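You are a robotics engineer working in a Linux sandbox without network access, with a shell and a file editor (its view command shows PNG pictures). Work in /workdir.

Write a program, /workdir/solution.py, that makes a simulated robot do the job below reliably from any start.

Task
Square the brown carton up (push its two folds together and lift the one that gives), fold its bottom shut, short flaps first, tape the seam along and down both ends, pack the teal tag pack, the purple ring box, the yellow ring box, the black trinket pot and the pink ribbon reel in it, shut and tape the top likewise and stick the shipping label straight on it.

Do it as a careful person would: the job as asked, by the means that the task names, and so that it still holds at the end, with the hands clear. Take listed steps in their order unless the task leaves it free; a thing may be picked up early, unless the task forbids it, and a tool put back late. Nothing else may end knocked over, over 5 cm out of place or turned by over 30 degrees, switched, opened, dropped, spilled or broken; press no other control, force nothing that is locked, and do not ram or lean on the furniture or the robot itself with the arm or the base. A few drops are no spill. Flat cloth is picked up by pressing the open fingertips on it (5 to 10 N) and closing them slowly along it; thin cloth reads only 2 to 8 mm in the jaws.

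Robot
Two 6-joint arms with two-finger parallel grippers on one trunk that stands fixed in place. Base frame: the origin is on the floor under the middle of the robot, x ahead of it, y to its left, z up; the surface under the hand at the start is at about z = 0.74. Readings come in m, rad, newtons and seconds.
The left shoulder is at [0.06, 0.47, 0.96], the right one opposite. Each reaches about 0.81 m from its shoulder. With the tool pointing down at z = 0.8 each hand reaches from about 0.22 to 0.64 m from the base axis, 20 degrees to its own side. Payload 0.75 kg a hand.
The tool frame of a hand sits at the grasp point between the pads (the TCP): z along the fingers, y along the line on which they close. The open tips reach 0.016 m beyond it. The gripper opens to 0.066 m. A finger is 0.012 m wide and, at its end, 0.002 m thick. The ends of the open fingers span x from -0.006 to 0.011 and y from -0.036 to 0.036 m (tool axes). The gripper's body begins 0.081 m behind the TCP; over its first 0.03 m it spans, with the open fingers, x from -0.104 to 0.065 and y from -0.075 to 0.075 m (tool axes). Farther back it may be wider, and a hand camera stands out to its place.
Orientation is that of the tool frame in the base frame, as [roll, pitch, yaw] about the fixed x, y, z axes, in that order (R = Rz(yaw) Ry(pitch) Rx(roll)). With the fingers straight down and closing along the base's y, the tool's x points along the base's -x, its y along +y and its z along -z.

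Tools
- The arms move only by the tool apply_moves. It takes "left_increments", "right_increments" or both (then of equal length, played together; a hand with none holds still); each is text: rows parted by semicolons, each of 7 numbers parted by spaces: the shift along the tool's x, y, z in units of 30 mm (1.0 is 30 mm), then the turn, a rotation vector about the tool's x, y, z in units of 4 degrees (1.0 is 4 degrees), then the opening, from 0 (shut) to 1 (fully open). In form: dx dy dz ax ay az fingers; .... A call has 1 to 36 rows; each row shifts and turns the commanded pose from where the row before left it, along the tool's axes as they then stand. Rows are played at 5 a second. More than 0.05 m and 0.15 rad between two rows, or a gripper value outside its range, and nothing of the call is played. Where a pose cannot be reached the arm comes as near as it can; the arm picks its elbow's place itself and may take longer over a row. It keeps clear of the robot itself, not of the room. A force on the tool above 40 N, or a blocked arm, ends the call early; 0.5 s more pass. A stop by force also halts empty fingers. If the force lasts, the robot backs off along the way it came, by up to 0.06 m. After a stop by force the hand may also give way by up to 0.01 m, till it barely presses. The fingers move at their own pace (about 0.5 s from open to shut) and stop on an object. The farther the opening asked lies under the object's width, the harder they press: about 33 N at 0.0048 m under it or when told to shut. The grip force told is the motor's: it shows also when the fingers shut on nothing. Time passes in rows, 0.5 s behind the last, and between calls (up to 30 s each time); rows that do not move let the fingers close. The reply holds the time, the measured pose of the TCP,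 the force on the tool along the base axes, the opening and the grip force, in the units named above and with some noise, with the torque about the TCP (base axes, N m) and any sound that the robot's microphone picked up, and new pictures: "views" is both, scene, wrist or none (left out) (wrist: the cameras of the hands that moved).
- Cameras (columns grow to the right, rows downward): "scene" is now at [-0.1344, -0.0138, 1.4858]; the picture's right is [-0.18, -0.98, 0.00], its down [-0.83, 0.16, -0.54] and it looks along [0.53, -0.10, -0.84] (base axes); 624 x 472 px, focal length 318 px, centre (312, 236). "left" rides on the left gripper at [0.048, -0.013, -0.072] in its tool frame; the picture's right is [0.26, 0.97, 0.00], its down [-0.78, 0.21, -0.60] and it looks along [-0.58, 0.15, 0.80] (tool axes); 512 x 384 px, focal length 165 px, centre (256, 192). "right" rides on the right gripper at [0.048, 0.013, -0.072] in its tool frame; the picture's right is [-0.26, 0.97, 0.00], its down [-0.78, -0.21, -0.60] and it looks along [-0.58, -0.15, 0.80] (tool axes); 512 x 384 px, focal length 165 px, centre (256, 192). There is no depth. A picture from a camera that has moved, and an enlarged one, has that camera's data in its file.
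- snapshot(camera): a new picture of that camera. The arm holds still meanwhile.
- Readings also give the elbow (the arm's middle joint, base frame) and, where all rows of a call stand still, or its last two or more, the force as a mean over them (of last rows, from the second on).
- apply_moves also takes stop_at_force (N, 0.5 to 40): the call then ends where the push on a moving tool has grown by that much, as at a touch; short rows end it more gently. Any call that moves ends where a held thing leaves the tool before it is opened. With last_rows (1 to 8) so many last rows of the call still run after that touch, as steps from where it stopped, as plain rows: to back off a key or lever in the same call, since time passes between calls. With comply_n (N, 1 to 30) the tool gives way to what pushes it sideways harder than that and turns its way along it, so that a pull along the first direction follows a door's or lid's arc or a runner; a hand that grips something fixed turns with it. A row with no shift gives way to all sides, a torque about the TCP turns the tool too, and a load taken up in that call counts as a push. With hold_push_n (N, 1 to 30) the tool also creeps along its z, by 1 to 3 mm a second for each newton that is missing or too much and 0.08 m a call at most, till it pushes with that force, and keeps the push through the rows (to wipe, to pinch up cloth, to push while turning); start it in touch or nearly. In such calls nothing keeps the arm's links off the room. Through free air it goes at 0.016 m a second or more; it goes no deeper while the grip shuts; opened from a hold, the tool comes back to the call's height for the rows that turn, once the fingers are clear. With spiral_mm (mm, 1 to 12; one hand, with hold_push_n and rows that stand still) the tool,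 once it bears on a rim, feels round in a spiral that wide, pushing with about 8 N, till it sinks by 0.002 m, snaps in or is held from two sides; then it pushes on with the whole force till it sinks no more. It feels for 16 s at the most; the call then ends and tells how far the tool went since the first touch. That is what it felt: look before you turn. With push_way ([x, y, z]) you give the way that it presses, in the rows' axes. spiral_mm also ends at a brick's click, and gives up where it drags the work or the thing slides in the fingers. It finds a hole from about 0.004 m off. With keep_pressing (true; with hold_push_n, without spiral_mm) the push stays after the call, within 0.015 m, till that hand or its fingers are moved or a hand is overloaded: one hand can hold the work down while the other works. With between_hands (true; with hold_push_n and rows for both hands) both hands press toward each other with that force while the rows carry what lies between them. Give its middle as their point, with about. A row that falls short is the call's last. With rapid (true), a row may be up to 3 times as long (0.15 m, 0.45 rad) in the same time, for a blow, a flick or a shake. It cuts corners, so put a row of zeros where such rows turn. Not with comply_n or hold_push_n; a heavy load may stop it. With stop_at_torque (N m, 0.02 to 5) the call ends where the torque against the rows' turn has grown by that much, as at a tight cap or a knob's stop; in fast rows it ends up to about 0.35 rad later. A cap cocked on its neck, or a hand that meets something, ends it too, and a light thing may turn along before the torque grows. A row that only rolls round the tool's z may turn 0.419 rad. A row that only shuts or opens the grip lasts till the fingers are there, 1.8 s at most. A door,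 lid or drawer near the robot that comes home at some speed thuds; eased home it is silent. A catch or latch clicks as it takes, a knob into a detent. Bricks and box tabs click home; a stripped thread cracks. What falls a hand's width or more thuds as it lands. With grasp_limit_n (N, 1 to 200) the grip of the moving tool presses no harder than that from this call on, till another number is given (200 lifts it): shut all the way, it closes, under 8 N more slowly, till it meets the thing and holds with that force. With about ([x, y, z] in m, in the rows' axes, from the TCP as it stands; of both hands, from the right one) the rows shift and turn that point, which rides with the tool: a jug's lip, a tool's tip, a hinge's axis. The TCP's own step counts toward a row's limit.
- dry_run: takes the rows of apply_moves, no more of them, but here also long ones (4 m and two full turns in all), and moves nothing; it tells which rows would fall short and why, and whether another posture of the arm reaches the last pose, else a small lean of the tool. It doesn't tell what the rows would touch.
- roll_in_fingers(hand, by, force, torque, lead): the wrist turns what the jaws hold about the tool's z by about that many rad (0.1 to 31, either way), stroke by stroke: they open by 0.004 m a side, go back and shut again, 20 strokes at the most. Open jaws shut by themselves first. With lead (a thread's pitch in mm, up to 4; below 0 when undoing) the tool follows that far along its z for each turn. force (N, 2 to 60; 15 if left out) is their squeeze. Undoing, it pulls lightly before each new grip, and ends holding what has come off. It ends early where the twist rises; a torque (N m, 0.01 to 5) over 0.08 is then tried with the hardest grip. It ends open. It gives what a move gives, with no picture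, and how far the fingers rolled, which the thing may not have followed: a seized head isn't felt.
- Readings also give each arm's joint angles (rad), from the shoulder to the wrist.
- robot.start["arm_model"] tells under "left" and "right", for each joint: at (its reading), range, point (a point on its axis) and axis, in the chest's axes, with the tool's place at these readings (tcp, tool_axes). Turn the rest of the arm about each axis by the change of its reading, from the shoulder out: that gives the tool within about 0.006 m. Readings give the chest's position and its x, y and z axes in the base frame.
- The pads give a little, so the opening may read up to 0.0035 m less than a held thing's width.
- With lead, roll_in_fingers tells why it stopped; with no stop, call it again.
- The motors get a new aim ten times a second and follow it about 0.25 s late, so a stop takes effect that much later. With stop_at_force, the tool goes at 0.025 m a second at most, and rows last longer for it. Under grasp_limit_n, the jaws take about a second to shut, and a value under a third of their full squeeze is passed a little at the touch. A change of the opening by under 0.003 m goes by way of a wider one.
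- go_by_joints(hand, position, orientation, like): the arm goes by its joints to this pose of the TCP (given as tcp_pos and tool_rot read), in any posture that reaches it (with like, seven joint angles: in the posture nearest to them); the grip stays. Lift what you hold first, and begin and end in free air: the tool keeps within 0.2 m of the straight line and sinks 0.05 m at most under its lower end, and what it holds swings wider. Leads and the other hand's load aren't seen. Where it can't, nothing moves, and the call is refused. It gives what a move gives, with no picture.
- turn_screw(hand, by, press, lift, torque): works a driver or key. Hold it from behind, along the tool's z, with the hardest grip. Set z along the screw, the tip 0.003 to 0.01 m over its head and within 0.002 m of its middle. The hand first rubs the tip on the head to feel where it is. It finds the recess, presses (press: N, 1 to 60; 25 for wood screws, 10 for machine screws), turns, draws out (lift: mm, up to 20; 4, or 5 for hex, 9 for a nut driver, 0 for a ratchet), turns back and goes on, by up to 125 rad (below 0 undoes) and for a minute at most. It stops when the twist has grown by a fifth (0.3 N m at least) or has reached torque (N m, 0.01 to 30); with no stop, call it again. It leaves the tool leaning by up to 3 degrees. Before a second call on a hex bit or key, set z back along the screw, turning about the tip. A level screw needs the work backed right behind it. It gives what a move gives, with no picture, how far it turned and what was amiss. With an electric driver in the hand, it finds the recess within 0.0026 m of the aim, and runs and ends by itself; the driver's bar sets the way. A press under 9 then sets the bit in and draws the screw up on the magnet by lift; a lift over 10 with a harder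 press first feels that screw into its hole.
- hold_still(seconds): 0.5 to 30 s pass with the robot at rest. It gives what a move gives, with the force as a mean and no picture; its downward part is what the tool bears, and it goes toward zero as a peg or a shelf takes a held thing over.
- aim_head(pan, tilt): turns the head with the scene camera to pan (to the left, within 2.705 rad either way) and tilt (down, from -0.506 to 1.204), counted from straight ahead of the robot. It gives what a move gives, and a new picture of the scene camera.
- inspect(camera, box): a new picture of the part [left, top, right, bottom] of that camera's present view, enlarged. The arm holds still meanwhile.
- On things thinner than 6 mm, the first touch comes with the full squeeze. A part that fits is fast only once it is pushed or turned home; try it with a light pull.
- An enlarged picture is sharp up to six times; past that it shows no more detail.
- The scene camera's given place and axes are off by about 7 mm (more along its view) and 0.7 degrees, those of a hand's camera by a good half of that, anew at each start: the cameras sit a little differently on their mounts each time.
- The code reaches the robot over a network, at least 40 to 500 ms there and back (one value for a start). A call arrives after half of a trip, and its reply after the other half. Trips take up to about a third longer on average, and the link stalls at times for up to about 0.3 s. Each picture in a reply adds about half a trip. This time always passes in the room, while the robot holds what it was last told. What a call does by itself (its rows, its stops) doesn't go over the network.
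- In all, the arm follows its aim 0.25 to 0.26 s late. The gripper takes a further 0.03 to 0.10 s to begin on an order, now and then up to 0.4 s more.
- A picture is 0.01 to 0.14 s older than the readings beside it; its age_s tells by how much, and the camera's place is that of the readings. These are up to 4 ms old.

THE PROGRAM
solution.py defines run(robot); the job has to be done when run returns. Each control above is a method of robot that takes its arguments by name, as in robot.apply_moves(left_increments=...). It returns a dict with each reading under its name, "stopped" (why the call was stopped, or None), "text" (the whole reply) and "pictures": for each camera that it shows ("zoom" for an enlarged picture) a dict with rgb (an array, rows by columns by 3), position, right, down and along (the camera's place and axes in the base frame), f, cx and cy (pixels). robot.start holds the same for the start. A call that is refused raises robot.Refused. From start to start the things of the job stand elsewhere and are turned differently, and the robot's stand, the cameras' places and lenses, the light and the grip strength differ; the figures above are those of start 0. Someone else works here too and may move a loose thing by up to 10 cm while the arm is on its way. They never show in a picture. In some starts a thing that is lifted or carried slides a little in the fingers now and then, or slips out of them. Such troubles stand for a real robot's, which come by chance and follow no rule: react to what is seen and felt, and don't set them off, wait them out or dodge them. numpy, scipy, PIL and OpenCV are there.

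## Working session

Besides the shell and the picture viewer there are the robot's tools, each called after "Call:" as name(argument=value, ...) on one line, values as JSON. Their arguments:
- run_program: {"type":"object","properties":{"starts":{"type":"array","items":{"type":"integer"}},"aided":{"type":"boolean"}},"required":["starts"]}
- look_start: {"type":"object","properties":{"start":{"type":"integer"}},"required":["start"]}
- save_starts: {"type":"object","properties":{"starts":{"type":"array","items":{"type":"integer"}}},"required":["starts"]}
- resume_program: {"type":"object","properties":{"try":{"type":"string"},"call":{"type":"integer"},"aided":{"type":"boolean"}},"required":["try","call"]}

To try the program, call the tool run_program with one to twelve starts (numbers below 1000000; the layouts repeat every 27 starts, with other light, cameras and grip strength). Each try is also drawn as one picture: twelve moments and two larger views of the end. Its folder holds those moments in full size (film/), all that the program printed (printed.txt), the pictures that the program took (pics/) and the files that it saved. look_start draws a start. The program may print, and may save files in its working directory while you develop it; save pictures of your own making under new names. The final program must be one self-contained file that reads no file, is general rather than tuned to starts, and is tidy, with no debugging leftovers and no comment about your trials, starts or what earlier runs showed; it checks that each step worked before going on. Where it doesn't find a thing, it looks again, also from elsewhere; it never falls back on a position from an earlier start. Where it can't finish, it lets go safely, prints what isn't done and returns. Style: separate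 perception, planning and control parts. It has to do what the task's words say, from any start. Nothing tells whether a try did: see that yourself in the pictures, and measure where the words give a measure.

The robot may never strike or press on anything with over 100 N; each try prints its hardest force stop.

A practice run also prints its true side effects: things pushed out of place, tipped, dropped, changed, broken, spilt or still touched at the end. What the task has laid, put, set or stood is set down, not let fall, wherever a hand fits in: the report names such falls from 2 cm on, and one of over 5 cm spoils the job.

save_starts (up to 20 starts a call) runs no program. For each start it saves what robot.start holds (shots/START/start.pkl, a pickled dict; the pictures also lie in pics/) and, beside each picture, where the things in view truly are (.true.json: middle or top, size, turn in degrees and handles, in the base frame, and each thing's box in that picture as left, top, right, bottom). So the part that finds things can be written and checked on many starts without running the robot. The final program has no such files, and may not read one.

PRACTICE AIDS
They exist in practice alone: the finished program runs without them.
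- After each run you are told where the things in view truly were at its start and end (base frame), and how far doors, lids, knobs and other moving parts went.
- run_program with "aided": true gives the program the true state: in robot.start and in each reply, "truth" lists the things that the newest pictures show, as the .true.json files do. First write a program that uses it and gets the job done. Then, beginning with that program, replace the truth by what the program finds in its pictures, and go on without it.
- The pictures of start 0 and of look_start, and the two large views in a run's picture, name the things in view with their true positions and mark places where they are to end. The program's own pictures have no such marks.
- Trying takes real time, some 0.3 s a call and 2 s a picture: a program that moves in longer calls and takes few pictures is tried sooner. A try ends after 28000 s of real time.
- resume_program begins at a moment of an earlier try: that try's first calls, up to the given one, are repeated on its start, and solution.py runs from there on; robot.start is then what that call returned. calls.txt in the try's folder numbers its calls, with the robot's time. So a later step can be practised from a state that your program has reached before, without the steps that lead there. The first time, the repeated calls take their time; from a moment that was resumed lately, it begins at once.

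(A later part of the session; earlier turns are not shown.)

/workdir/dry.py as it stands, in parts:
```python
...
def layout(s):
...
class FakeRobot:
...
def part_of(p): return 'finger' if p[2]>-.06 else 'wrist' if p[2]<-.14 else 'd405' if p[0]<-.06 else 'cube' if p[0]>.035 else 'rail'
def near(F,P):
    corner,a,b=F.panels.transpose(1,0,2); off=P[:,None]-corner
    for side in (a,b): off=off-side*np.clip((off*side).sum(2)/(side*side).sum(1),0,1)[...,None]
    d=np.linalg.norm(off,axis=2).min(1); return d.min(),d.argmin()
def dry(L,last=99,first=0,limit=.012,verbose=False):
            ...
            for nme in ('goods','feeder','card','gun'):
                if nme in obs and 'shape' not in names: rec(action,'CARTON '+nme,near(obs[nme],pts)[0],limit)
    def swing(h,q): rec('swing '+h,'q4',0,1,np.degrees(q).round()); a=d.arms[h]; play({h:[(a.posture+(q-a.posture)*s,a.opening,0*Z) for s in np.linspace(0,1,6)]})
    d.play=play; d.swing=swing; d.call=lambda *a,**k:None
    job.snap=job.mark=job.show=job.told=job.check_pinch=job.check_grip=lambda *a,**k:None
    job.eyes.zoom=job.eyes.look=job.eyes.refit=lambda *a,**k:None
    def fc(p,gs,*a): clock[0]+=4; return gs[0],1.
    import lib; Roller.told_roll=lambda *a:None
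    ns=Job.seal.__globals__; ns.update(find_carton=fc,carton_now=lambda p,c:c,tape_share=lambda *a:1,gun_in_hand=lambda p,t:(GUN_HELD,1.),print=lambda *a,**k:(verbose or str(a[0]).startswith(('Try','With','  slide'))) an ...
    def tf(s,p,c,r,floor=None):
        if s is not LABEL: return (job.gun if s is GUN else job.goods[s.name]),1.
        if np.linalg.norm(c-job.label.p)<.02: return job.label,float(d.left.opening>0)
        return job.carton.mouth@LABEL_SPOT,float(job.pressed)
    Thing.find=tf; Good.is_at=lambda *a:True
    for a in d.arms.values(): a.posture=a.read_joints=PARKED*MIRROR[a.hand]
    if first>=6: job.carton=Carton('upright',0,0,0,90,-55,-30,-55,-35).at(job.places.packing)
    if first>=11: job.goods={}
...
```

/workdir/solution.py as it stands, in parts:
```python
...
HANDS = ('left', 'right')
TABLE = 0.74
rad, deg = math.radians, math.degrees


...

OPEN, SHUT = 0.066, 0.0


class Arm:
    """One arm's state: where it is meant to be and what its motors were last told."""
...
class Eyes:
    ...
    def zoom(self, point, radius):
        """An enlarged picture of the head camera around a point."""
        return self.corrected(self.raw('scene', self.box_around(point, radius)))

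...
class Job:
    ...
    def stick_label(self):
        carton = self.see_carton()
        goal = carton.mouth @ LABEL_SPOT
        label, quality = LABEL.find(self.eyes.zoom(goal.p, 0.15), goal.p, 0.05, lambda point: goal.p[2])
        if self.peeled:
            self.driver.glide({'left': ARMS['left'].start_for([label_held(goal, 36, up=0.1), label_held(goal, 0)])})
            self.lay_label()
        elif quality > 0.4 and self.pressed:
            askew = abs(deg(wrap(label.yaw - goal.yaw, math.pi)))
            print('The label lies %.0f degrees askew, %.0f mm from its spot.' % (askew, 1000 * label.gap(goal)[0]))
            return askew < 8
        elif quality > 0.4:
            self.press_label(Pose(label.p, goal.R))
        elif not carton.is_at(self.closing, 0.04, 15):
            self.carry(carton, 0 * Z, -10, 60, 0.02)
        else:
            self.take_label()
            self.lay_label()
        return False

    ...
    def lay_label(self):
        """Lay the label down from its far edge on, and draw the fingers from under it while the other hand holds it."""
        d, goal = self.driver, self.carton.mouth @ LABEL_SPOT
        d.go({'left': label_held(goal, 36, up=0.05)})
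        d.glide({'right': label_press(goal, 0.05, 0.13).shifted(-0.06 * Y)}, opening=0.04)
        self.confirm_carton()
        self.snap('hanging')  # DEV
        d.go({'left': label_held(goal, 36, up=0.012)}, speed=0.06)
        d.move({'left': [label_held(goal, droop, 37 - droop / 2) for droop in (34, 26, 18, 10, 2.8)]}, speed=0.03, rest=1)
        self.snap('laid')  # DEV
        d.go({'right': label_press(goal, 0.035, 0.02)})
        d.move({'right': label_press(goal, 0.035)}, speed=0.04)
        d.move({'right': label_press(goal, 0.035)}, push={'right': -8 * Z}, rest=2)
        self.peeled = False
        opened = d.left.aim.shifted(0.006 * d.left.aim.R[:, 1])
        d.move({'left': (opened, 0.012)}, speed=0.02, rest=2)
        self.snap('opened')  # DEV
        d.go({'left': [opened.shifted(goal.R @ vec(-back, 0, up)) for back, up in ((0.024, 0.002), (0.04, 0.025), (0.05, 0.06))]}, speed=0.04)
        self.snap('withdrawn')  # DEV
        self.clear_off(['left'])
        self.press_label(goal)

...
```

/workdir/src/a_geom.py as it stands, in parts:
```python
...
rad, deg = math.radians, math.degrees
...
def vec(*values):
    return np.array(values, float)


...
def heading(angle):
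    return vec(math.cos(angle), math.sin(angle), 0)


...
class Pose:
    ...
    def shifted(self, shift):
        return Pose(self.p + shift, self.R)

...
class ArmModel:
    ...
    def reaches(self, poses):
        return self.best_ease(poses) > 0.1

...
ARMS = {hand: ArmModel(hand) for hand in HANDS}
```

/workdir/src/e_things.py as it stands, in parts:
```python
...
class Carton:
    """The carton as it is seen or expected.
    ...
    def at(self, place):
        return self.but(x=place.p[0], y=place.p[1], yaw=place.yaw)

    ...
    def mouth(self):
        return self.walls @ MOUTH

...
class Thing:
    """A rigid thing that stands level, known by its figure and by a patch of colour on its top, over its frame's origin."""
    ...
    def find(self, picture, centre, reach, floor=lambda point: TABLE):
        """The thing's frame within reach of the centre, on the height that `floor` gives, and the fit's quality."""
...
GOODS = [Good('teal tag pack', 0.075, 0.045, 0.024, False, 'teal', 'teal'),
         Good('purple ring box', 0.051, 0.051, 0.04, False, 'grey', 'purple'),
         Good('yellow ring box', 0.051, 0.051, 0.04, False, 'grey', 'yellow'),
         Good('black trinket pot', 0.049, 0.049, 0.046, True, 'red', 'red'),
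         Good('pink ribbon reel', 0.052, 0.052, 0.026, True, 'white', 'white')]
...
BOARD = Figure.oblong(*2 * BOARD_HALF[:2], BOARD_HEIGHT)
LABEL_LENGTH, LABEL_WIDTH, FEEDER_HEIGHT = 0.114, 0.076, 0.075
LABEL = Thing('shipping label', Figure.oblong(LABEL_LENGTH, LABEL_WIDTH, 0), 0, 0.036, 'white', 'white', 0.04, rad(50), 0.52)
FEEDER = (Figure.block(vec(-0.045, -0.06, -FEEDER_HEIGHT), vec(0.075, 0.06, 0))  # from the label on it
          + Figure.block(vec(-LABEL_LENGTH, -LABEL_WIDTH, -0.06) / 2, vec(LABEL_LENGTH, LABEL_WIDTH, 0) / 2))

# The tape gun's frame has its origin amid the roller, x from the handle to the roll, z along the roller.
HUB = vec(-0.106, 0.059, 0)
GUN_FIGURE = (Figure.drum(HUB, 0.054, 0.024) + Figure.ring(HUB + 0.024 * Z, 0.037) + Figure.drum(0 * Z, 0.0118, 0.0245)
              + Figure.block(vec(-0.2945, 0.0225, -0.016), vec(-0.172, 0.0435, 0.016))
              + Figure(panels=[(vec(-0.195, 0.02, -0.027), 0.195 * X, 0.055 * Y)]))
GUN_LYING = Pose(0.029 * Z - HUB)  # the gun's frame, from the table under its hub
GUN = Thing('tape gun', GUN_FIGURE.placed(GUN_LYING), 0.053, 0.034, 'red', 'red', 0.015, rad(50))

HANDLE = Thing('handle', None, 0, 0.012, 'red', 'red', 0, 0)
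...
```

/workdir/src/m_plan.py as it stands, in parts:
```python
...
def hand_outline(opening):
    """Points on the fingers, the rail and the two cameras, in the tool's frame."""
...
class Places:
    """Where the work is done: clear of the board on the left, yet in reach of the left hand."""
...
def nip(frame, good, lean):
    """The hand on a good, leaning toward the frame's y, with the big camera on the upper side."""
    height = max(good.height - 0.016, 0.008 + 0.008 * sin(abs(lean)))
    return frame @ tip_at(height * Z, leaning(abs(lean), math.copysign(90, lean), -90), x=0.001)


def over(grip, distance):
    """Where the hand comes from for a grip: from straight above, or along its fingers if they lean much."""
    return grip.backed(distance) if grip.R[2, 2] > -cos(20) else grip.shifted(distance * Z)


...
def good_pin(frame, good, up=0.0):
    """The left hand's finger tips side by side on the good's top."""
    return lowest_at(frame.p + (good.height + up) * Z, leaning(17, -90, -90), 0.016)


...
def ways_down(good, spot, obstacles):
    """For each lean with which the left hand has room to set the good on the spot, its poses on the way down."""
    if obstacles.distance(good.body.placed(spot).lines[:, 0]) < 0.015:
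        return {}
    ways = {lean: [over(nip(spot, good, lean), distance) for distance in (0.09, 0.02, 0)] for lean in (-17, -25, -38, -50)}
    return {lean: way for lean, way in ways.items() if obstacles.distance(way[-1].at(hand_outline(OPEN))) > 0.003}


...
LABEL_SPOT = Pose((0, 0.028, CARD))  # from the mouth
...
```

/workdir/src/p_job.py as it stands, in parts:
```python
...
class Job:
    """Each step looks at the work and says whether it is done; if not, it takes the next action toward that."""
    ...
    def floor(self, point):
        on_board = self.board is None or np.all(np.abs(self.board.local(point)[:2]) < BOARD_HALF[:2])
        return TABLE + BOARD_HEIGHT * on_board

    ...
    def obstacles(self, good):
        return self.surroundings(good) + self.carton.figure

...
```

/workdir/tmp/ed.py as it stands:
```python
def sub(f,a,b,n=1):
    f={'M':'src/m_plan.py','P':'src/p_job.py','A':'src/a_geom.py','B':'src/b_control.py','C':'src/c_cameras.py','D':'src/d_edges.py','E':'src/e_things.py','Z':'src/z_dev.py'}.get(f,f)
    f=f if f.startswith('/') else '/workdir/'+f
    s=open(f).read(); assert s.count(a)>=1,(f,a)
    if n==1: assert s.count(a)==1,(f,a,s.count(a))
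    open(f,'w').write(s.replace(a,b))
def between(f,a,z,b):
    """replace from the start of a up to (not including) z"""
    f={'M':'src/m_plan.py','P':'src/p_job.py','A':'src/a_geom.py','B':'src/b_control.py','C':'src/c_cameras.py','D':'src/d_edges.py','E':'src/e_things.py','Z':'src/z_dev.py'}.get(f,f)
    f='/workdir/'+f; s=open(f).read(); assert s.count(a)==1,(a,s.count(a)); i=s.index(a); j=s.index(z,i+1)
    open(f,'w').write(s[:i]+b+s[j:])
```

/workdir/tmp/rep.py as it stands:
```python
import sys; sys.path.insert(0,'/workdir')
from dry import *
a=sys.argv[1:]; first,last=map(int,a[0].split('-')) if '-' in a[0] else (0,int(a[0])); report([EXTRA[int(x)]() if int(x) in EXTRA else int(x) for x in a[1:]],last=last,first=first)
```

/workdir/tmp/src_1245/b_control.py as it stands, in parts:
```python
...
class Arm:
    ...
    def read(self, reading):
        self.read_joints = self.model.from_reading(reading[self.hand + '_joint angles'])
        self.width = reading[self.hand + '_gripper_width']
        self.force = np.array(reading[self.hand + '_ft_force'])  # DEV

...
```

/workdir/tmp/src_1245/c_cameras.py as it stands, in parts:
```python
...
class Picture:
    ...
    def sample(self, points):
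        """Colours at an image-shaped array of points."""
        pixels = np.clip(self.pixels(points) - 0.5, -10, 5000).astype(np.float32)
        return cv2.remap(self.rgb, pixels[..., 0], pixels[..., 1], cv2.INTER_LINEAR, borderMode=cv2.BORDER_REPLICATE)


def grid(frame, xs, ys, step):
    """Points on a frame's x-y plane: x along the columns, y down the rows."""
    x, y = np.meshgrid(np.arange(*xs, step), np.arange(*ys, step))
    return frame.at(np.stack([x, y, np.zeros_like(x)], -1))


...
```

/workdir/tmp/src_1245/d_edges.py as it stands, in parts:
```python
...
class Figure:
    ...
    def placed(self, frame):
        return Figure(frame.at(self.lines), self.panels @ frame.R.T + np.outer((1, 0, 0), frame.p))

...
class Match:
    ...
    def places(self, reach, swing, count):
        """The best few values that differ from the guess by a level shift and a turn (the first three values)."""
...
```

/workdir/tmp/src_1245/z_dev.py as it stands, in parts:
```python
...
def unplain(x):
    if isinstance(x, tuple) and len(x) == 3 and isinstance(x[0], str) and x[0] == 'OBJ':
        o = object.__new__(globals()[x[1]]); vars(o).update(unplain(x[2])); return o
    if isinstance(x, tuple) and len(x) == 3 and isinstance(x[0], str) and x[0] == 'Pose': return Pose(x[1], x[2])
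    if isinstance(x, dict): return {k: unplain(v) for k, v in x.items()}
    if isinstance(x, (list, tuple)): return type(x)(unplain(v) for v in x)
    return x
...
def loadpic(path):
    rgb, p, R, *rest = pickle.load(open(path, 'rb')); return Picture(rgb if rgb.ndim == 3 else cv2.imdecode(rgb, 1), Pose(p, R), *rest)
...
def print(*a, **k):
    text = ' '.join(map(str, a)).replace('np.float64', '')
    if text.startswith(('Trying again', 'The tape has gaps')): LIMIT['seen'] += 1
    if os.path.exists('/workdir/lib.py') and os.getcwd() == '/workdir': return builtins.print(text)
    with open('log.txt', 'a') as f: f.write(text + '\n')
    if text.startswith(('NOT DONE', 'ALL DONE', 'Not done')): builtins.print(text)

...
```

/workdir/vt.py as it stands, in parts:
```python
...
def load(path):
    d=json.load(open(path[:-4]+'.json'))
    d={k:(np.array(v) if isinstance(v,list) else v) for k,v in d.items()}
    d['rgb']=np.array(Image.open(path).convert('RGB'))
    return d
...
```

```bash
cd /workdir && cat src/c_cameras.py; cat tmp/h1.txt
```

```text
# ======================================================================================
# Perception: pictures, and the calibration of cameras and joints against one another
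# ======================================================================================

class Picture:
    """An image with the pose (x right, y down, z along) and lens of the camera that took it."""

    def __init__(self, rgb, pose, f, centre, gains=None):
        self.rgb, self.pose, self.f, self.centre, self.gains = rgb, pose, f, np.array(centre, float), gains

    @classmethod
    def given(cls, data):
        axes = Rotation.from_matrix(np.column_stack([data['right'], data['down'], data['along']]))
        return cls(np.asarray(data['rgb']), Pose(data['position'], axes.as_matrix()), data['f'],
                   (data['cx'], data['cy']))

    def pixels(self, points):
        """Where the points show; far outside the image for those behind the camera."""
        local = self.pose.local(points)
        return self.centre + self.f * local[..., :2] / np.maximum(local[..., 2:], 1e-3)

    def shows(self, points, border=2):
        pixels = self.pixels(points)
        return np.all((pixels > border) & (pixels < np.array(self.rgb.shape[1::-1]) - border), -1)

    def sample(self, points):
        """Colours at an image-shaped array of points."""
        pixels = np.clip(self.pixels(points) - 0.5, -10, 5000).astype(np.float32)
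        return cv2.remap(self.rgb, pixels[..., 0], pixels[..., 1], cv2.INTER_LINEAR, borderMode=cv2.BORDER_REPLICATE)


def grid(frame, xs, ys, step):
    """Points on a frame's x-y plane: x along the columns, y down the rows."""
    x, y = np.meshgrid(np.arange(*xs, step), np.arange(*ys, step))
    return frame.at(np.stack([x, y, np.zeros_like(x)], -1))


class Features:
    """SIFT features of a picture, taken after warping it onto a plane so that all views look alike."""

    STEP = 0.0012

    def __init__(self, picture, points):
        grey = cv2.cvtColor(picture.sample(points), cv2.COLOR_RGB2GRAY)
        keys, codes = cv2.SIFT_create(600, contrastThreshold=0.02).detectAndCompute(
            grey, picture.shows(points, 4).astype(np.uint8))
        small = [i for i, key in enumerate(keys) if key.size < 14]
        self.spots = np.array([keys[i].pt for i in small], np.float32).reshape(-1, 2)
        self.angles = np.array([keys[i].angle for i in small])
        self.sizes = np.array([keys[i].size for i in small])
        if small:
            self.codes = np.sqrt(codes[small] / codes[small].sum(1, keepdims=True))
            places = points[0, 0] + self.spots @ np.array([points[0, 1] - points[0, 0], points[1, 0] - points[0, 0]])
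            self.flat = (picture.pixels(places) - picture.centre) / picture.f

    def matches(self, other, slack):
        """Index pairs of features that look alike and agree with one plane to within `slack`."""
        if min(len(self.spots), len(other.spots)) < 8:
            return []
        unlike = 2 - 2 * self.codes @ other.codes.T
        i, j = np.nonzero(unlike < 0.32)
        fits = ((np.linalg.norm(self.spots[i] - other.spots[j], axis=1) < 0.09 / self.STEP)
                & (np.abs(wrap(self.angles[i] - other.angles[j], 360)) < 25)
                & (np.abs(np.log(self.sizes[i] / other.sizes[j])) < 0.4))
        table = np.full(unlike.shape, 4, np.float32)
        table[i[fits], j[fits]] = unlike[i[fits], j[fits]]
        i, j = np.arange(len(table)), table.argmin(1)
        best, second = np.partition(table, 1, axis=1)[:, :2].T
        clear = (table.argmin(0)[j] == i) & (best < 0.16) & (best < 0.5 * second)
        i, j = i[clear], j[clear]
        if len(i) < 8:
            return []
        agree = cv2.findHomography(self.spots[i], other.spots[j], cv2.RANSAC, slack / self.STEP)[1]
        return list(zip(i[agree[:, 0] > 0], j[agree[:, 0] > 0])) if agree is not None and agree.sum() >= 7 else []


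def feature_tracks(pictures):
    """Sightings of points common to several pictures: (picture index, track index, ray slopes)."""
    upright = Pose((0.63, 0, TABLE), tool_axes(vec(0.87, 0, -0.5), vec(-0.5, 0, -0.87)))
    level = Pose((0, 0, TABLE + 0.015), tool_axes(-Z, -X))
    planes = [(grid(upright, (-0.25, 0.5), (-0.42, 0.06), Features.STEP), 0.003),
              (grid(level, (-0.38, 0.6), (-0.72, -0.2), Features.STEP), 0.01)]
    sightings, links = {}, []
    for plane, (points, slack) in enumerate(planes):
        found = [Features(picture, points) for picture in pictures]
        for a, b in zip(*np.triu_indices(len(found), 1)):
            for pair in found[a].matches(found[b], slack):
                keys = [(view, plane, *found[view].flat[k].round(5)) for view, k in zip((a, b), pair)]
                links.append([sightings.setdefault(key, len(sightings)) for key in keys])
    if not links:
        raise Trouble('the cameras see nothing in common')
    graph = sparse.coo_matrix((np.ones(len(links)), np.transpose(links)), shape=(len(sightings),) * 2)
    track = sparse.csgraph.connected_components(graph, directed=False)[1]
    table = np.array(list(sightings))
    view = table[:, 0].astype(int)
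    length = np.bincount(track)
    distinct = np.bincount(np.unique(np.c_[track, view], axis=0)[:, 0])
    keep = ((length >= 3) & (length == distinct))[track]
    return view[keep], np.unique(track[keep], return_inverse=True)[1], table[keep, 2:]


class Calibration:
    """Joint offsets and camera mounts, found by making the rays of all cameras meet."""

    SPREAD = np.r_[np.tile([0.03] * 6 + [0.004] * 3 + [0.008] * 3, 2), [0.007] * 3, [0.012] * 3]

    def __init__(self):
        self.values = np.zeros(len(self.SPREAD))
        self.views = []  # (camera, its pose as given, joint readings)
        self.tracks = None
        self.touches = {}  # hand: (joint readings, a point of the tool, its true height)

    def offsets(self, hand):
        return self.values[12 * HANDS.index(hand):][:6]

    def true_pose(self, camera, given, read_joints):
        """Where a camera truly stood that was reported at `given`."""
        if camera == 'scene':
            return given @ nudge(self.values[24:])
        model = ARMS[camera]
        mount = model.tool(read_joints).inv() @ given @ nudge(self.values[12 * HANDS.index(camera) + 6:])
        return model.tool(read_joints + self.offsets(camera)) @ mount

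    def misses(self, weight):
        """By what angle each ray misses the point where the rays of its track come nearest."""
        view, track, flat = self.tracks
        poses = [self.true_pose(*shot) for shot in self.views]
        origin = np.array([pose.p for pose in poses])[view]
        ray = np.einsum('nij,nj->ni', np.array([pose.R for pose in poses])[view], np.c_[flat, np.ones(len(flat))])
        ray /= np.linalg.norm(ray, axis=1, keepdims=True)
        across = (np.eye(3) - ray[:, :, None] * ray[:, None, :]) * weight[:, None, None]
        gather = sparse.csr_matrix((np.ones(len(track)), (track, np.arange(len(track)))))
        normal = (gather @ across.reshape(-1, 9)).reshape(-1, 3, 3) + 1e-6 * np.eye(3)
        pull = gather @ np.einsum('nij,nj->ni', across, origin) + 1e-6 * vec(0.6, 0, 0.8)
        seen = np.linalg.solve(normal, pull[..., None])[track, :, 0] - origin
        return np.cross(ray, seen) / np.linalg.norm(seen, axis=1, keepdims=True)

    def fit(self):
        """Fit the values to the tracks and touches. Returns their doubt (m) at the tools."""
        def costs(values):
            self.values = values
            heights = [(ARMS[hand].tool(joints + self.offsets(hand)).at(point)[2] - height) / 0.001
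                       for hand, (joints, point, height) in self.touches.items()]
            return np.r_[(self.misses(weight) * np.sqrt(weight)[:, None]).ravel() / 0.004, heights, values / self.SPREAD]

        weight, values = np.ones(len(self.tracks[0])), self.values
        for _ in range(10):
            now = costs(values)
            slopes = np.transpose([(costs(values + step) - now) / 1e-6 for step in 1e-6 * np.eye(len(values))])
            self.values = values = values - np.linalg.lstsq(slopes, now, rcond=None)[0]
            miss = np.linalg.norm(self.misses(weight), axis=1)
            weight = 1 / (1 + (miss / (2 * np.median(miss))) ** 2)
        spread = np.sqrt(np.diag(np.linalg.inv(slopes.T @ slopes)))
        print('calibration', len(miss), np.bincount(self.tracks[0]), round(np.median(miss), 4), (0.4 * spread[[0, 1, 2, 12, 13, 14]].max() * 1000).round(1))  # DEV
        return 0.4 * spread[[0, 1, 2, 12, 13, 14]].max() + np.median(miss)


class Eyes:
    """Takes pictures whose camera poses are the true ones."""

    TABLE_COLOUR = vec(190, 150, 110)

    def __init__(self, driver):
        self.driver = driver
        self.calibration = Calibration()
        self.gains = {}  # for each camera, what gives the table its usual colour
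        self.head = None

    def aim_head(self, pan, tilt):
        self.head = Picture.given(self.driver.call('aim_head', pan=pan, tilt=tilt)['pictures']['scene'])

    def raw(self, camera, box=None):
        """A shot as the robot reports it: (camera, picture, joint readings)."""
        if box is None:
            data = self.driver.call('snapshot', camera=camera)['pictures'][camera]
        else:
            data = self.driver.call('inspect', camera=camera, box=box)['pictures']['zoom']
        joints = self.driver.arms[camera].read_joints if camera in HANDS else None
        return camera, Picture.given(data), joints

    def corrected(self, shot):
        camera, picture, joints = shot
        return Picture(picture.rgb, self.calibration.true_pose(camera, picture.pose, joints), picture.f,
                       picture.centre, self.gains.get(camera))

    def look(self, camera):
        return self.corrected(self.raw(camera))

    def box_around(self, point, radius):
        """The part of the head camera's view that holds a ball, shaped like the whole view."""
        head = self.corrected(('scene', self.head, None))
        size = np.array(head.rgb.shape[1::-1])
        half = np.minimum(size / size[1] * head.f * radius / head.pose.local(point)[2], size / 2)
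        middle = np.clip(head.pixels(point), half, size - half)
        return [int(round(v)) for v in (*(middle - half), *(middle + half))]

    def zoom(self, point, radius):
        """An enlarged picture of the head camera around a point."""
        return self.corrected(self.raw('scene', self.box_around(point, radius)))

    def learn(self, shots):
        """Calibrate by shots of the same things from many places. Returns the doubt (m) that is left."""
        self.calibration.views = [(camera, picture.pose, joints) for camera, picture, joints in shots]
        self.calibration.tracks = feature_tracks([picture for _, picture, _ in shots])
        table = grid(level(0, 0, 0), (0.3, 0.6), (-0.6, 0), 0.004)
        for name in ('scene', *HANDS):
            colours = np.concatenate([picture.sample(table)[picture.shows(table)] for camera, picture, _ in shots if camera == name])
            self.gains[name] = self.TABLE_COLOUR / np.median(colours[colours[:, 0] > 1.2 * colours[:, 2]], 0)
        return self.refit()

    def refit(self):
        doubt = self.calibration.fit()
        for hand, arm in self.driver.arms.items():
            arm.set_offsets(self.calibration.offsets(hand))
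        return doubt
```

```bash
cd /workdir && python3 - <<'EOF'
import sys; sys.path.insert(0,'tmp')
from ed import *
sub('E',"""LABEL_WIDTH, 0) / 2))

""",'''LABEL_WIDTH, 0) / 2))


def label_shade(picture, label):
    """How much darker it is just before the label's near edge than farther off; an edge that stands up casts a shadow."""
    red = np.median(picture.sample(grid(label, vec(-0.02, 0) - LABEL_LENGTH / 2, (-0.03, 0.03), 0.001))[..., 0], 0)
    return 1 - red[-7:].min() / np.median(red[:8])


''')
EOF
./py <<'EOF'
import glob
DEV['pics']=False
import builtins
note_thing=lambda *a:None
Thing.find.__globals__['note_thing']=note_thing
for r in ['088_start7','089_start7']+[os.path.basename(x) for x in sorted(glob.glob('runs/086_*')+glob.glob('runs/082_*'))]:
    if r[:3] in('088','089'):
        f=sorted(glob.glob('runs/%s/l0*_scene.pic'%r))[-1]; c=ck('082_start7/ck_0591')['job']['carton']
    else:
        if 'askew' not in open('runs/%s/log.txt'%r).read(): continue
        e=glob.glob('runs/%s/ck_*end.pkl'%r)[0]; c=ck(e[5:-4])['job']['carton']; f=sorted(glob.glob('runs/%s/p0*.pic'%r))[-1]
    p=loadpic(f); goal=c.mouth@LABEL_SPOT
    L,q=LABEL.find(p,goal.p,.05,lambda x:goal.p[2])
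    print(r,f[-10:],round(q,2),round(label_shade(p,L),2))
EOF
```

```text
088_start7 _scene.pic 0.8 0.04
089_start7 _scene.pic 0.76 0.29
082_start12 /p0693.pic 0.73 0.48
082_start3 /p0735.pic 0.77 0.1
082_start4 /p0714.pic 0.75 0.09
082_start7 /p0672.pic 0.74 0.52
082_start8 /p0704.pic 0.78 0.13
086_start14 /p0707.pic 0.77 0.04
086_start15 /p0693.pic 0.75 0.41
086_start17 /p0658.pic 0.75 0.03
086_start19 /p0675.pic 0.78 0.18
086_start20 /p0653.pic 0.76 0.13
086_start21 /p0691.pic 0.79 0.11
086_start23 /p0662.pic 0.78 0.08
086_start25 /p0690.pic 0.77 0.05
086_start26 /p0674.pic 0.77 0.05
```

```bash
cd /workdir && python3 - <<'EOF'
import sys; sys.path.insert(0,'tmp')
from ed import *
sub('P',"""        label, quality = LABEL.find(self.eyes.zoom(goal.p, 0.15), goal.p, 0.05, lambda point: goal.p[2])
""","""        picture = self.eyes.zoom(goal.p, 0.15)
        label, quality = LABEL.find(picture, goal.p, 0.05, lambda point: goal.p[2])
""")
sub('P',"elif quality > 0.4 and self.pressed:","elif quality > 0.4 and self.pressed and label_shade(picture, label) < 0.25:")
sub('P','''"""Lay the label down from its far edge on, and draw''','''"""Lay the label flat from its far edge on, and draw''')
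sub('B',"""OPEN, SHUT = 0.066, 0.0


""","")
sub('A',"TABLE = 0.74\n","TABLE = 0.74\nOPEN, SHUT = 0.066, 0.0\n")
EOF
cat > final.py <<'EOF'
#!/usr/bin/env python3
"""build the tidy solution.py"""
import re,ast,builtins,sys
parts=[''.join(l for l in open('/workdir/src/%s.py'%n) if not l.rstrip().endswith('# DEV')).strip('\n') for n in ('a_geom','c_cameras','d_edges','e_things','m_plan','b_control','n_gun','p_job')]
src=open('/workdir/header.txt').read()+'\n\n\n'.join(parts)+'\n'
out=sys.argv[1] if len(sys.argv)>1 else '/workdir/solution.py'
open(out,'w').write(src); tree=ast.parse(src); ns={}; exec(compile(src,out,'exec'),ns)
stores={n.id for n in ast.walk(tree) if isinstance(n,ast.Name) and isinstance(n.ctx,ast.Store)}|{a.arg for a in ast.walk(tree) if isinstance(a,ast.arg)}|{n.name for n in ast.walk(tree) if isinstance(n,(ast.FunctionDef,ast.ExceptHandler))}
print('undefined',{n.id for n in ast.walk(tree) if isinstance(n,ast.Name)}-stores-set(ns)-set(dir(builtins)))
words=re.findall(r'\w+',src)
print('used once',[w for w in sorted({n.name for n in ast.walk(tree) if isinstance(n,(ast.FunctionDef,ast.ClassDef))}|stores|{n.attr for n in ast.walk(tree) if isinstance(n,ast.Attribute) and isinstance(n.ctx,ast.Store)}) if words.count(w)<2])
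for c in ast.walk(tree):
    if isinstance(c,ast.ClassDef):
        have={n.attr for n in ast.walk(tree) if isinstance(n,ast.Attribute) and isinstance(n.ctx,ast.Store)}|set(dir(ns[c.name]))
        bad={n.attr for n in ast.walk(c) if isinstance(n,ast.Attribute) and isinstance(n.value,ast.Name) and n.value.id=='self'}-have
        if bad: print('missing',c.name,bad)
    if isinstance(c,ast.FunctionDef):
        st={n.id for n in ast.walk(c) if isinstance(n,ast.Name) and isinstance(n.ctx,ast.Store)}|{a.arg for a in c.args.args}; ld={n.id for n in ast.walk(c) if isinstance(n,ast.Name) and isinstance(n.ctx,ast.Load)}
        if st-ld-{'_','self'}: print('unused in',c.name,st-ld-{'_','self'})
print(len(src.splitlines()),'lines; longest',max(map(len,src.splitlines())), [i+1 for i,l in enumerate(src.splitlines()) if len(l)>140])
EOF
cat > header.txt <<'EOF'
"""Square a flat carton up, shut and tape its bottom, pack it, shut and tape its top and label it.

Geometry    frames and the arms' kinematics.
Perception  calibrates cameras and joints against one another, then finds things by laying wire figures on edges.
Planning    gives the hands' poses for each action, from where the things were found.
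Control     plays absolute paths and pushes on the soft arms, and guides the tape gun's roller by the hand's camera.
The job     goes through the steps; each looks at the work, takes the next action and looks again.
"""

EOF
chmod +x final.py; ./final.py tmp/final.py; cat tmp/h1.txt
```

```text
undefined set()
used once ['__add__', '__matmul__', '__repr__']
2561 lines; longest 165 [1028, 1029, 1032, 1218, 1870, 1872, 1915, 1922, 2054, 2069, 2276, 2290, 2533]
```

```bash
cd /workdir && for f in runs/082_start*/log.txt runs/086_start*/log.txt; do echo "$f $(grep '== step' $f|tail -1)"; grep -E "^(Trying|Withdraw|The tape|NOT|ALL)|BACK" $f|cut -c1-130 | uniq -c; done; cat tmp/h1.txt
```

```text
runs/082_start0/log.txt == step 12 call 603 t 1253 end
      1 Trying again, as a move ended early: stopped in row 3 (right hand): the force on the tool passed its limit at 43 N (the readings a
      1 Trying again, as a move ended early: the arm did not follow.
      1 Trying again, as the label is still on the feeder.
      1 Trying again, as the carton is no longer where it was seen.
      1 NOT DONE: halted in step 12
runs/082_start12/log.txt == step 13 call 694 t 1599 end
      1 Trying again, as a move ended early: the arm did not follow.
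      1 Trying again, as the left flap does not go down.
      1 Trying again, as a move ended early: stopped in row 17 (left hand): the force on the tool passed its limit at 43 N (the readings a
      1 ALL DONE
runs/082_start13/log.txt == step 12 call 599 t 1405 end
      1 Trying again, as a move ended early: the arm did not follow.
      1 Trying again, as the teal tag pack is no longer where it was seen.
      1 Trying again, as the label is still on the feeder.
      1 Trying again, as the label is no longer where it was seen.
      1 NOT DONE: halted in step 12
runs/082_start2/log.txt == step 12 call 701 t 1503 end
      1 Trying again, as a move ended early: stopped in row 14 (right hand): the held thing left the tool; the commanded pose is now the m
      1 Trying again, as the label is still on the feeder.
      2 Trying again, as the shipping label is not to be seen.
      1 NOT DONE: halted in step 12
runs/082_start3/log.txt == step 13 call 736 t 1678 end
      1 Trying again, as the pink ribbon reel is no longer where it was seen.
      1 Trying again, as a move ended early: stopped in row 17 (left hand): the force on the tool passed its limit at 44 N (the readings a
      1 ALL DONE
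runs/082_start4/log.txt == step 13 call 715 t 1421 end
      1 Trying again, as a move ended early: the arm did not follow.
      1 ALL DONE
runs/082_start6/log.txt == step 11 call 1245 t 2646 end
      1 Trying again, as the tape gun is out of reach.
      1 NOT DONE shut and tape the top
runs/082_start7/log.txt == step 13 call 673 t 1421 end
      1 Trying again, as the yellow ring box is no longer where it was seen.
      1 ALL DONE
runs/082_start8/log.txt == step 13 call 705 t 1386 end
      1 Trying again, as the yellow ring box is no longer where it was seen.
      1 ALL DONE
runs/082_start9/log.txt == step 11 call 536 t 1079 end
      1 Trying again, as a move ended early: stopped in row 27 (right hand): the held thing left the tool; the commanded pose is now the m
      1 Trying again, as the teal tag pack is not in the fingers.
      1   BACK right teal tag pack 0.0 [ 0.323 -0.02   0.761] pointing [-0.    0.26 -0.97] {'name': 'teal tag pack', 'centre': [0.374, 0.0
      2 Trying again, as the tape gun is not to be seen.
      1 NOT DONE: halted in step 11
runs/086_start14/log.txt == step 14 call 708 t 1530 end
      1 Trying again, as the teal tag pack is not in the fingers.
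      1   BACK right teal tag pack 0.0 [ 0.314 -0.014  0.78 ] pointing [ 0.02  0.29 -0.96] {'name': 'teal tag pack', 'centre': [0.33, -0.0
      1 Trying again, as a move ended early: stopped in row 4 (left hand): the held thing left the tool; the commanded pose is now the mea
      1   BACK left yellow ring box 0.0 [0.407 0.09  0.874] pointing [-0.   -0.28 -0.96] {'name': 'yellow ring box', 'centre': [0.405, 0.0
      1 Trying again, as the yellow ring box is no longer where it was seen.
      1 Trying again, as a move ended early: stopped in row 18 (left hand): the force on the tool passed its limit at 44 N (the readings a
      1 ALL DONE
runs/086_start15/log.txt == step 14 call 694 t 1626 end
      1 Trying again, as the left flap does not go down.
      1 ALL DONE
runs/086_start16/log.txt == step 3 call 200 t 470 end
      1 Trying again, as the right flap does not go down.
      1 Trying again, as the right hand cannot reach [ 0.517 -0.067  1.082] pointing [ 0.06  0.55 -0.84].
      1 Withdrawing again, as the right hand cannot reach [ 0.527 -0.068  1.074] pointing [ 0.06  0.55 -0.84].
      2 Withdrawing again, as the right hand cannot reach [ 0.525 -0.068  1.075] pointing [ 0.06  0.55 -0.84].
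      1 NOT DONE shut and tape the bottom
runs/086_start17/log.txt == step 14 call 659 t 1462 end
      1 ALL DONE
runs/086_start19/log.txt == step 14 call 676 t 1476 end
      1 Trying again, as the purple ring box is no longer where it was seen.
      1 ALL DONE
runs/086_start20/log.txt == step 14 call 654 t 1397 end
      1 ALL DONE
runs/086_start21/log.txt == step 14 call 692 t 1545 end
      1 Trying again, as no hand can get at the teal tag pack.
      1 Trying again, as the teal tag pack is no longer where it was seen.
      1 ALL DONE
runs/086_start22/log.txt == step 6 call 357 t 850 end
      5 Trying again, as no hand can get at the teal tag pack.
      1 NOT DONE: halted in step 6
runs/086_start23/log.txt == step 14 call 663 t 1598 end
      1 Trying again, as the teal tag pack is no longer where it was seen.
      1 ALL DONE
runs/086_start24/log.txt == step 7 call 503 t 1108 end
      1 The tape has gaps on the seam.
      1 Trying again, as the purple ring box is no longer where it was seen.
      1 Trying again, as the left hand cannot reach [0.322 0.063 0.862] pointing [ 0.29 -0.31 -0.91].
      1   BACK left purple ring box 0.0483 [0.326 0.187 0.869] pointing [ 0.    0.42 -0.91] {'name': 'purple ring box', 'centre': [0.332, 
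      1 Trying again, as the left hand cannot reach [0.322 0.063 0.862] pointing [ 0.29 -0.31 -0.91].
      1   BACK left purple ring box 0.0482 [0.328 0.187 0.865] pointing [ 0.01  0.43 -0.9 ] {'name': 'purple ring box', 'centre': [0.334, 
      1 Trying again, as the left hand cannot reach [0.323 0.063 0.862] pointing [ 0.29 -0.31 -0.91].
      1   BACK left purple ring box 0.0484 [0.332 0.186 0.863] pointing [ 0.    0.43 -0.9 ] {'name': 'purple ring box', 'centre': [0.338, 
      1 NOT DONE: halted in step 7
runs/086_start25/log.txt == step 14 call 691 t 1459 end
      1 Trying again, as go_by_joints was refused: it found no way there; nothing moved.
      1 ALL DONE
runs/086_start26/log.txt == step 14 call 675 t 1422 end
      1 ALL DONE
```

```bash
cd /workdir && time python3 tmp/rep.py 99 22 24 2>&1 | cut -c1-170 | tail -50
```

```text
Trying again, as no hand can get at the teal tag pack.
Trying again, as no hand can get at the teal tag pack.
Trying again, as no hand can get at the teal tag pack.
Trying again, as no hand can get at the teal tag pack.
Trying again, as no hand can get at the teal tag pack.
Trying again, as no hand can get at the teal tag pack.
Trying again, as no hand can get at the teal tag pack.
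Trying again, as no hand can get at the teal tag pack.
NOT DONE pack the teal tag pack
22 edge 0.012 t 718
Traceback (most recent call last):
  File "/workdir/tmp/rep.py", line 3, in <module>
    a=sys.argv[1:]; first,last=map(int,a[0].split('-')) if '-' in a[0] else (0,int(a[0])); report([EXTRA[int(x)]() if int(x) in EXTRA else int(x) for x in a[1:]],last=las
                                                                                           ~~~~~~^^^^^^^^^^^^^^^^^^^^^^^^^^^^^^^^^^^^^^^^^^^^^^^^^^^^^^^^^^^^^^^^^^^^^^^^^
  File "/workdir/dry.py", line 87, in report
    L=layout(s) if isinstance(s,int) else s; s=L.get('name',s); W,t,_=dry(L,**k); print(s,'edge %.3f t %.0f'%(L['edge'],t))
                                                                      ~~~^^^^^^^
  File "/workdir/dry.py", line 82, in dry
    if not job.persist(step,min(rounds,9)): print('NOT DONE',name); break
           ~~~~~~~~~~~^^^^^^^^^^^^^^^^^^^^
  File "/workdir/src/p_job.py", line 43, in persist
    if step():
       ~~~~^^
  File "/workdir/src/p_job.py", line 877, in stick_label
    elif quality > 0.4 and self.pressed and label_shade(picture, label) < 0.25:
                                            ~~~~~~~~~~~^^^^^^^^^^^^^^^^
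  File "/workdir/src/e_things.py", line 240, in label_shade
    red = np.median(picture.sample(grid(label, vec(-0.02, 0) - LABEL_LENGTH / 2, (-0.03, 0.03), 0.001))[..., 0], 0)
                    ^^^^^^^^^^^^^^
AttributeError: 'NoneType' object has no attribute 'sample'
real	1m29.542s
user	1m26.209s
sys	0m2.779s
```

```bash
cd /workdir && sed -i 's/tape_share=lambda \*a:1,/tape_share=lambda *a:1,label_shade=lambda *a:0,/' dry.py && cat > tmp/l22.py <<'EOF'
import sys; sys.path.insert(0,'/workdir')
from dry import *
import pickle
def draw(L,name):
    im=np.full((700,700,3),255,np.uint8); f=lambda p:(int(350-(p[1]-L['board'].p[1])*1600),int(420-(p[0]-L['board'].p[0])*1600))
    for F,c in [(BOARD.placed(L['board']),(0,0,0)),(FEEDER.placed(L['label']),(200,0,0))]+[(g.body.placed(L['goods'][g.name]),(0,150,0)) for g in GOODS]:
        for a,b in F.lines: cv2.line(im,f(a),f(b),c,1)
    for g in GOODS: cv2.putText(im,g.name[:4],f(L['goods'][g.name].p),0,.5,(0,0,200))
    return im
L=layout(22); print({k:(v.p.round(3),round(deg(v.yaw))) for k,v in {**L['goods'],'label':L['label'],'board':L['board']}.items()})
st=unplain(pickle.load(open('runs/086_start22/'+sorted(x for x in os.listdir('runs/086_start22') if x.startswith('ck_'))[2],'rb')))['job']
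print({k:(v.p.round(3),round(deg(v.yaw))) for k,v in {**st['goods'],'label':st['label'],'board':st['board']}.items()})
cv2.imwrite('tmp/l22.png',np.concatenate([draw(L,''),draw(st,'')],1))
EOF
python3 tmp/l22.py; ls shots/22/pics
```

```text
{'teal tag pack': (array([0.54 , 0.112, 0.748]), 0), 'purple ring box': (array([0.369, 0.162, 0.748]), 0), 'yellow ring box': (array([0.369, 0.062, 0.748]), 0), 'black trinket pot': (array([0.456, 0.162, 0.748]), 0), 'pink ribbon reel': (array([0.456, 0.062, 0.748]), 0), 'label': (array([0.636, 0.115, 0.815]), -5), 'board': (array([0.452, 0.112, 0.74 ]), -90)}
{'teal tag pack': (array([0.535, 0.113, 0.748]), 0), 'purple ring box': (array([0.365, 0.163, 0.748]), -90), 'yellow ring box': (array([0.365, 0.064, 0.748]), 0), 'black trinket pot': (array([0.452, 0.163, 0.748]), 0), 'pink ribbon reel': (array([0.452, 0.064, 0.748]), 0), 'label': (array([0.631, 0.116, 0.815]), -5), 'board': (array([0.448, 0.113, 0.74 ]), -90)}
000_left.json
000_left.png
000_left.true.json
000_right.json
000_right.png
000_right.true.json
000_scene.json
000_scene.png
000_scene.true.json
```

View /workdir/tmp/l22.png

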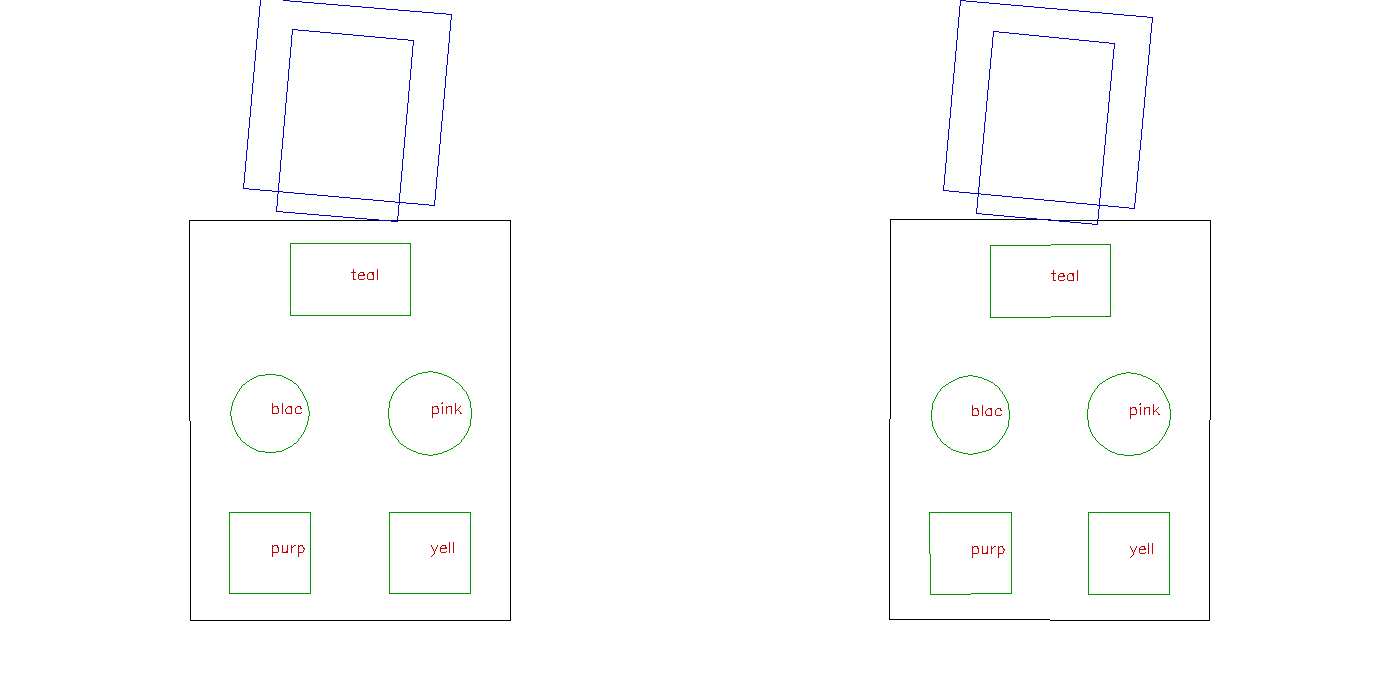

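```bash
cd /workdir && cat > tmp/l22b.py <<'EOF'
import sys; sys.path.insert(0,'/workdir')
from dry import *
L=layout(int(sys.argv[1])); job=Job(FakeRobot())
job.board,job.places,job.label,job.gun,job.goods=L['board'],Places(L['board']),L['label'],L['gun'],dict(L['goods'])
job.carton=Carton('upright',0,0,0,90,-55,-30,-55,-35).at(job.places.packing)
good=GOODS[0]; frame=job.goods[good.name]; obstacles=job.obstacles(good); ways=ways_down(good,job.places.relays[0],obstacles); print(list(ways))
outline=hand_outline(.016)
def rooms(fr):
    out={}
    for lean in ways:
        grip=nip(fr,good,lean); poses=[over(grip,d) for d in (.09,.06,.04,.02,0)]; O=hand_outline(good.opening); P=np.concatenate([p.at(O) for p in poses]); v,i=near(obstacles,P)
        out[lean]=(round(v*1000),part_of(O[i%len(O)])[:3],'F' if near(FEEDER.placed(job.label),P)[0]==v else 'g', ARMS['left'].reaches(poses))
    return out
print(rooms(frame))
for distance,toward in itertools.product((.02,.035,.05,.07),range(80,290,20)):
    course=[frame.shifted(s*distance*heading(rad(toward))) for s in (0,.5,1)]
    pins=[good_pin(p,good,up) for p in course for up in (.06,0)]
    body=np.concatenate([good.body.placed(p).lines[:,0] for p in course[1:]])
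    P=np.concatenate([p.at(outline) for p in pins]); v,i=near(obstacles,P)
    print(distance,toward,'body',round(1000*obstacles.distance(body)),'pin',round(1000*v),part_of(outline[i%len(outline)]),all(job.floor(p)==job.floor(frame.p) for p in body),ARMS['left'].reaches(pins),rooms(course[-1]))
EOF
python3 tmp/l22b.py 22 | sed 's/np.True_/T/g; s/np.False_/F/g; s/True/T/g'
```

```text
[-17, -25]
{-17: (0, 'fin', 'F', T), -25: (0, 'fin', 'F', T)}
0.02 80 body 17 pin 12 finger T T {-17: (0, 'fin', 'F', T), -25: (0, 'fin', 'F', T)}
0.02 100 body 20 pin 13 finger T T {-17: (1, 'fin', 'F', T), -25: (0, 'fin', 'F', T)}
0.02 120 body 23 pin 13 finger T T {-17: (1, 'fin', 'F', T), -25: (0, 'fin', 'F', T)}
0.02 140 body 22 pin 13 finger T T {-17: (0, 'fin', 'g', T), -25: (1, 'fin', 'g', T)}
0.02 160 body 19 pin 13 finger T T {-17: (0, 'fin', 'g', T), -25: (2, 'fin', 'g', T)}
0.02 180 body 17 pin 13 finger T T {-17: (3, 'fin', 'g', T), -25: (1, 'fin', 'g', T)}
0.02 200 body 17 pin 13 finger T T {-17: (5, 'fin', 'g', T), -25: (1, 'fin', 'g', T)}
0.02 220 body 20 pin 13 finger T T {-17: (1, 'fin', 'F', T), -25: (2, 'fin', 'F', T)}
0.02 240 body 26 pin 13 finger T T {-17: (0, 'fin', 'F', T), -25: (0, 'fin', 'F', T)}
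0.02 260 body 26 pin 13 finger T T {-17: (0, 'fin', 'F', T), -25: (0, 'fin', 'F', T)}
0.02 280 body 20 pin 9 finger T T {-17: (0, 'fin', 'F', T), -25: (0, 'fin', 'F', T)}
0.035 80 body 16 pin 11 finger T T {-17: (0, 'fin', 'F', T), -25: (1, 'fin', 'F', T)}
0.035 100 body 22 pin 13 finger T T {-17: (2, 'fin', 'F', T), -25: (1, 'fin', 'F', T)}
0.035 120 body 23 pin 13 finger T T {-17: (1, 'fin', 'g', T), -25: (1, 'fin', 'g', T)}
0.035 140 body 12 pin 13 finger T T {-17: (1, 'fin', 'g', T), -25: (1, 'fin', 'g', T)}
0.035 160 body 4 pin 13 finger T T {-17: (1, 'fin', 'g', T), -25: (0, 'fin', 'g', T)}
0.035 180 body 3 pin 13 finger T T {-17: (3, 'fin', 'g', T), -25: (0, 'fin', 'g', T)}
0.035 200 body 3 pin 13 finger T T {-17: (5, 'fin', 'g', T), -25: (3, 'fin', 'g', T)}
0.035 220 body 10 pin 13 finger T T {-17: (3, 'fin', 'g', T), -25: (5, 'fin', 'g', T)}
0.035 240 body 22 pin 13 finger T T {-17: (2, 'fin', 'F', T), -25: (3, 'fin', 'F', T)}
0.035 260 body 27 pin 13 finger T T {-17: (0, 'fin', 'F', T), -25: (0, 'fin', 'F', T)}
0.035 280 body 20 pin 5 finger T False {-17: (0, 'fin', 'F', F), -25: (0, 'fin', 'F', T)}
0.05 80 body 15 pin 9 finger T T {-17: (0, 'fin', 'F', T), -25: (0, 'fin', 'F', T)}
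0.05 100 body 23 pin 13 finger T T {-17: (2, 'fin', 'F', T), -25: (3, 'fin', 'F', T)}
0.05 120 body 23 pin 13 finger T T {-17: (0, 'fin', 'g', T), -25: (0, 'fin', 'g', T)}
0.05 140 body 6 pin 3 finger T T {-17: (0, 'fin', 'g', T), -25: (0, 'fin', 'g', T)}
0.05 160 body 7 pin 4 finger T T {-17: (1, 'fin', 'g', T), -25: (1, 'fin', 'g', T)}
0.05 180 body 7 pin 12 finger T T {-17: (1, 'fin', 'g', T), -25: (0, 'fin', 'g', T)}
0.05 200 body 9 pin 7 finger T T {-17: (0, 'fin', 'g', T), -25: (0, 'fin', 'g', T)}
0.05 220 body 5 pin 10 finger T T {-17: (0, 'fin', 'g', T), -25: (1, 'fin', 'g', T)}
0.05 240 body 22 pin 13 finger T T {-17: (0, 'fin', 'g', T), -25: (0, 'fin', 'g', T)}
0.05 260 body 29 pin 13 finger T False {-17: (0, 'fin', 'F', F), -25: (0, 'fin', 'F', T)}
0.05 280 body 18 pin 1 finger T False {-17: (0, 'fin', 'F', F), -25: (0, 'fin', 'F', F)}
0.07 80 body 15 pin 10 finger False T {-17: (2, 'fin', 'F', T), -25: (0, 'fin', 'F', T)}
0.07 100 body 25 pin 13 finger False T {-17: (7, 'fin', 'g', T), -25: (9, 'fin', 'g', T)}
0.07 120 body 13 pin 9 finger T T {-17: (0, 'fin', 'g', T), -25: (0, 'fin', 'g', T)}
0.07 140 body 9 pin 0 finger T T {-17: (0, 'fin', 'g', T), -25: (0, 'fin', 'g', T)}
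0.07 160 body 4 pin 2 finger T T {-17: (0, 'fin', 'g', T), -25: (1, 'fin', 'g', T)}
0.07 180 body 3 pin 10 finger T T {-17: (1, 'fin', 'g', T), -25: (2, 'fin', 'g', T)}
0.07 200 body 3 pin 1 finger T T {-17: (2, 'fin', 'g', T), -25: (0, 'fin', 'g', T)}
0.07 220 body 7 pin 3 finger T T {-17: (1, 'fin', 'g', T), -25: (0, 'fin', 'g', T)}
0.07 240 body 12 pin 12 finger T T {-17: (0, 'fin', 'g', T), -25: (0, 'fin', 'g', T)}
0.07 260 body 27 pin 13 finger False False {-17: (0, 'fin', 'F', F), -25: (0, 'fin', 'F', F)}
0.07 280 body 13 pin 5 finger False False {-17: (0, 'fin', 'F', False), -25: (0, 'fin', 'F', F)}
```

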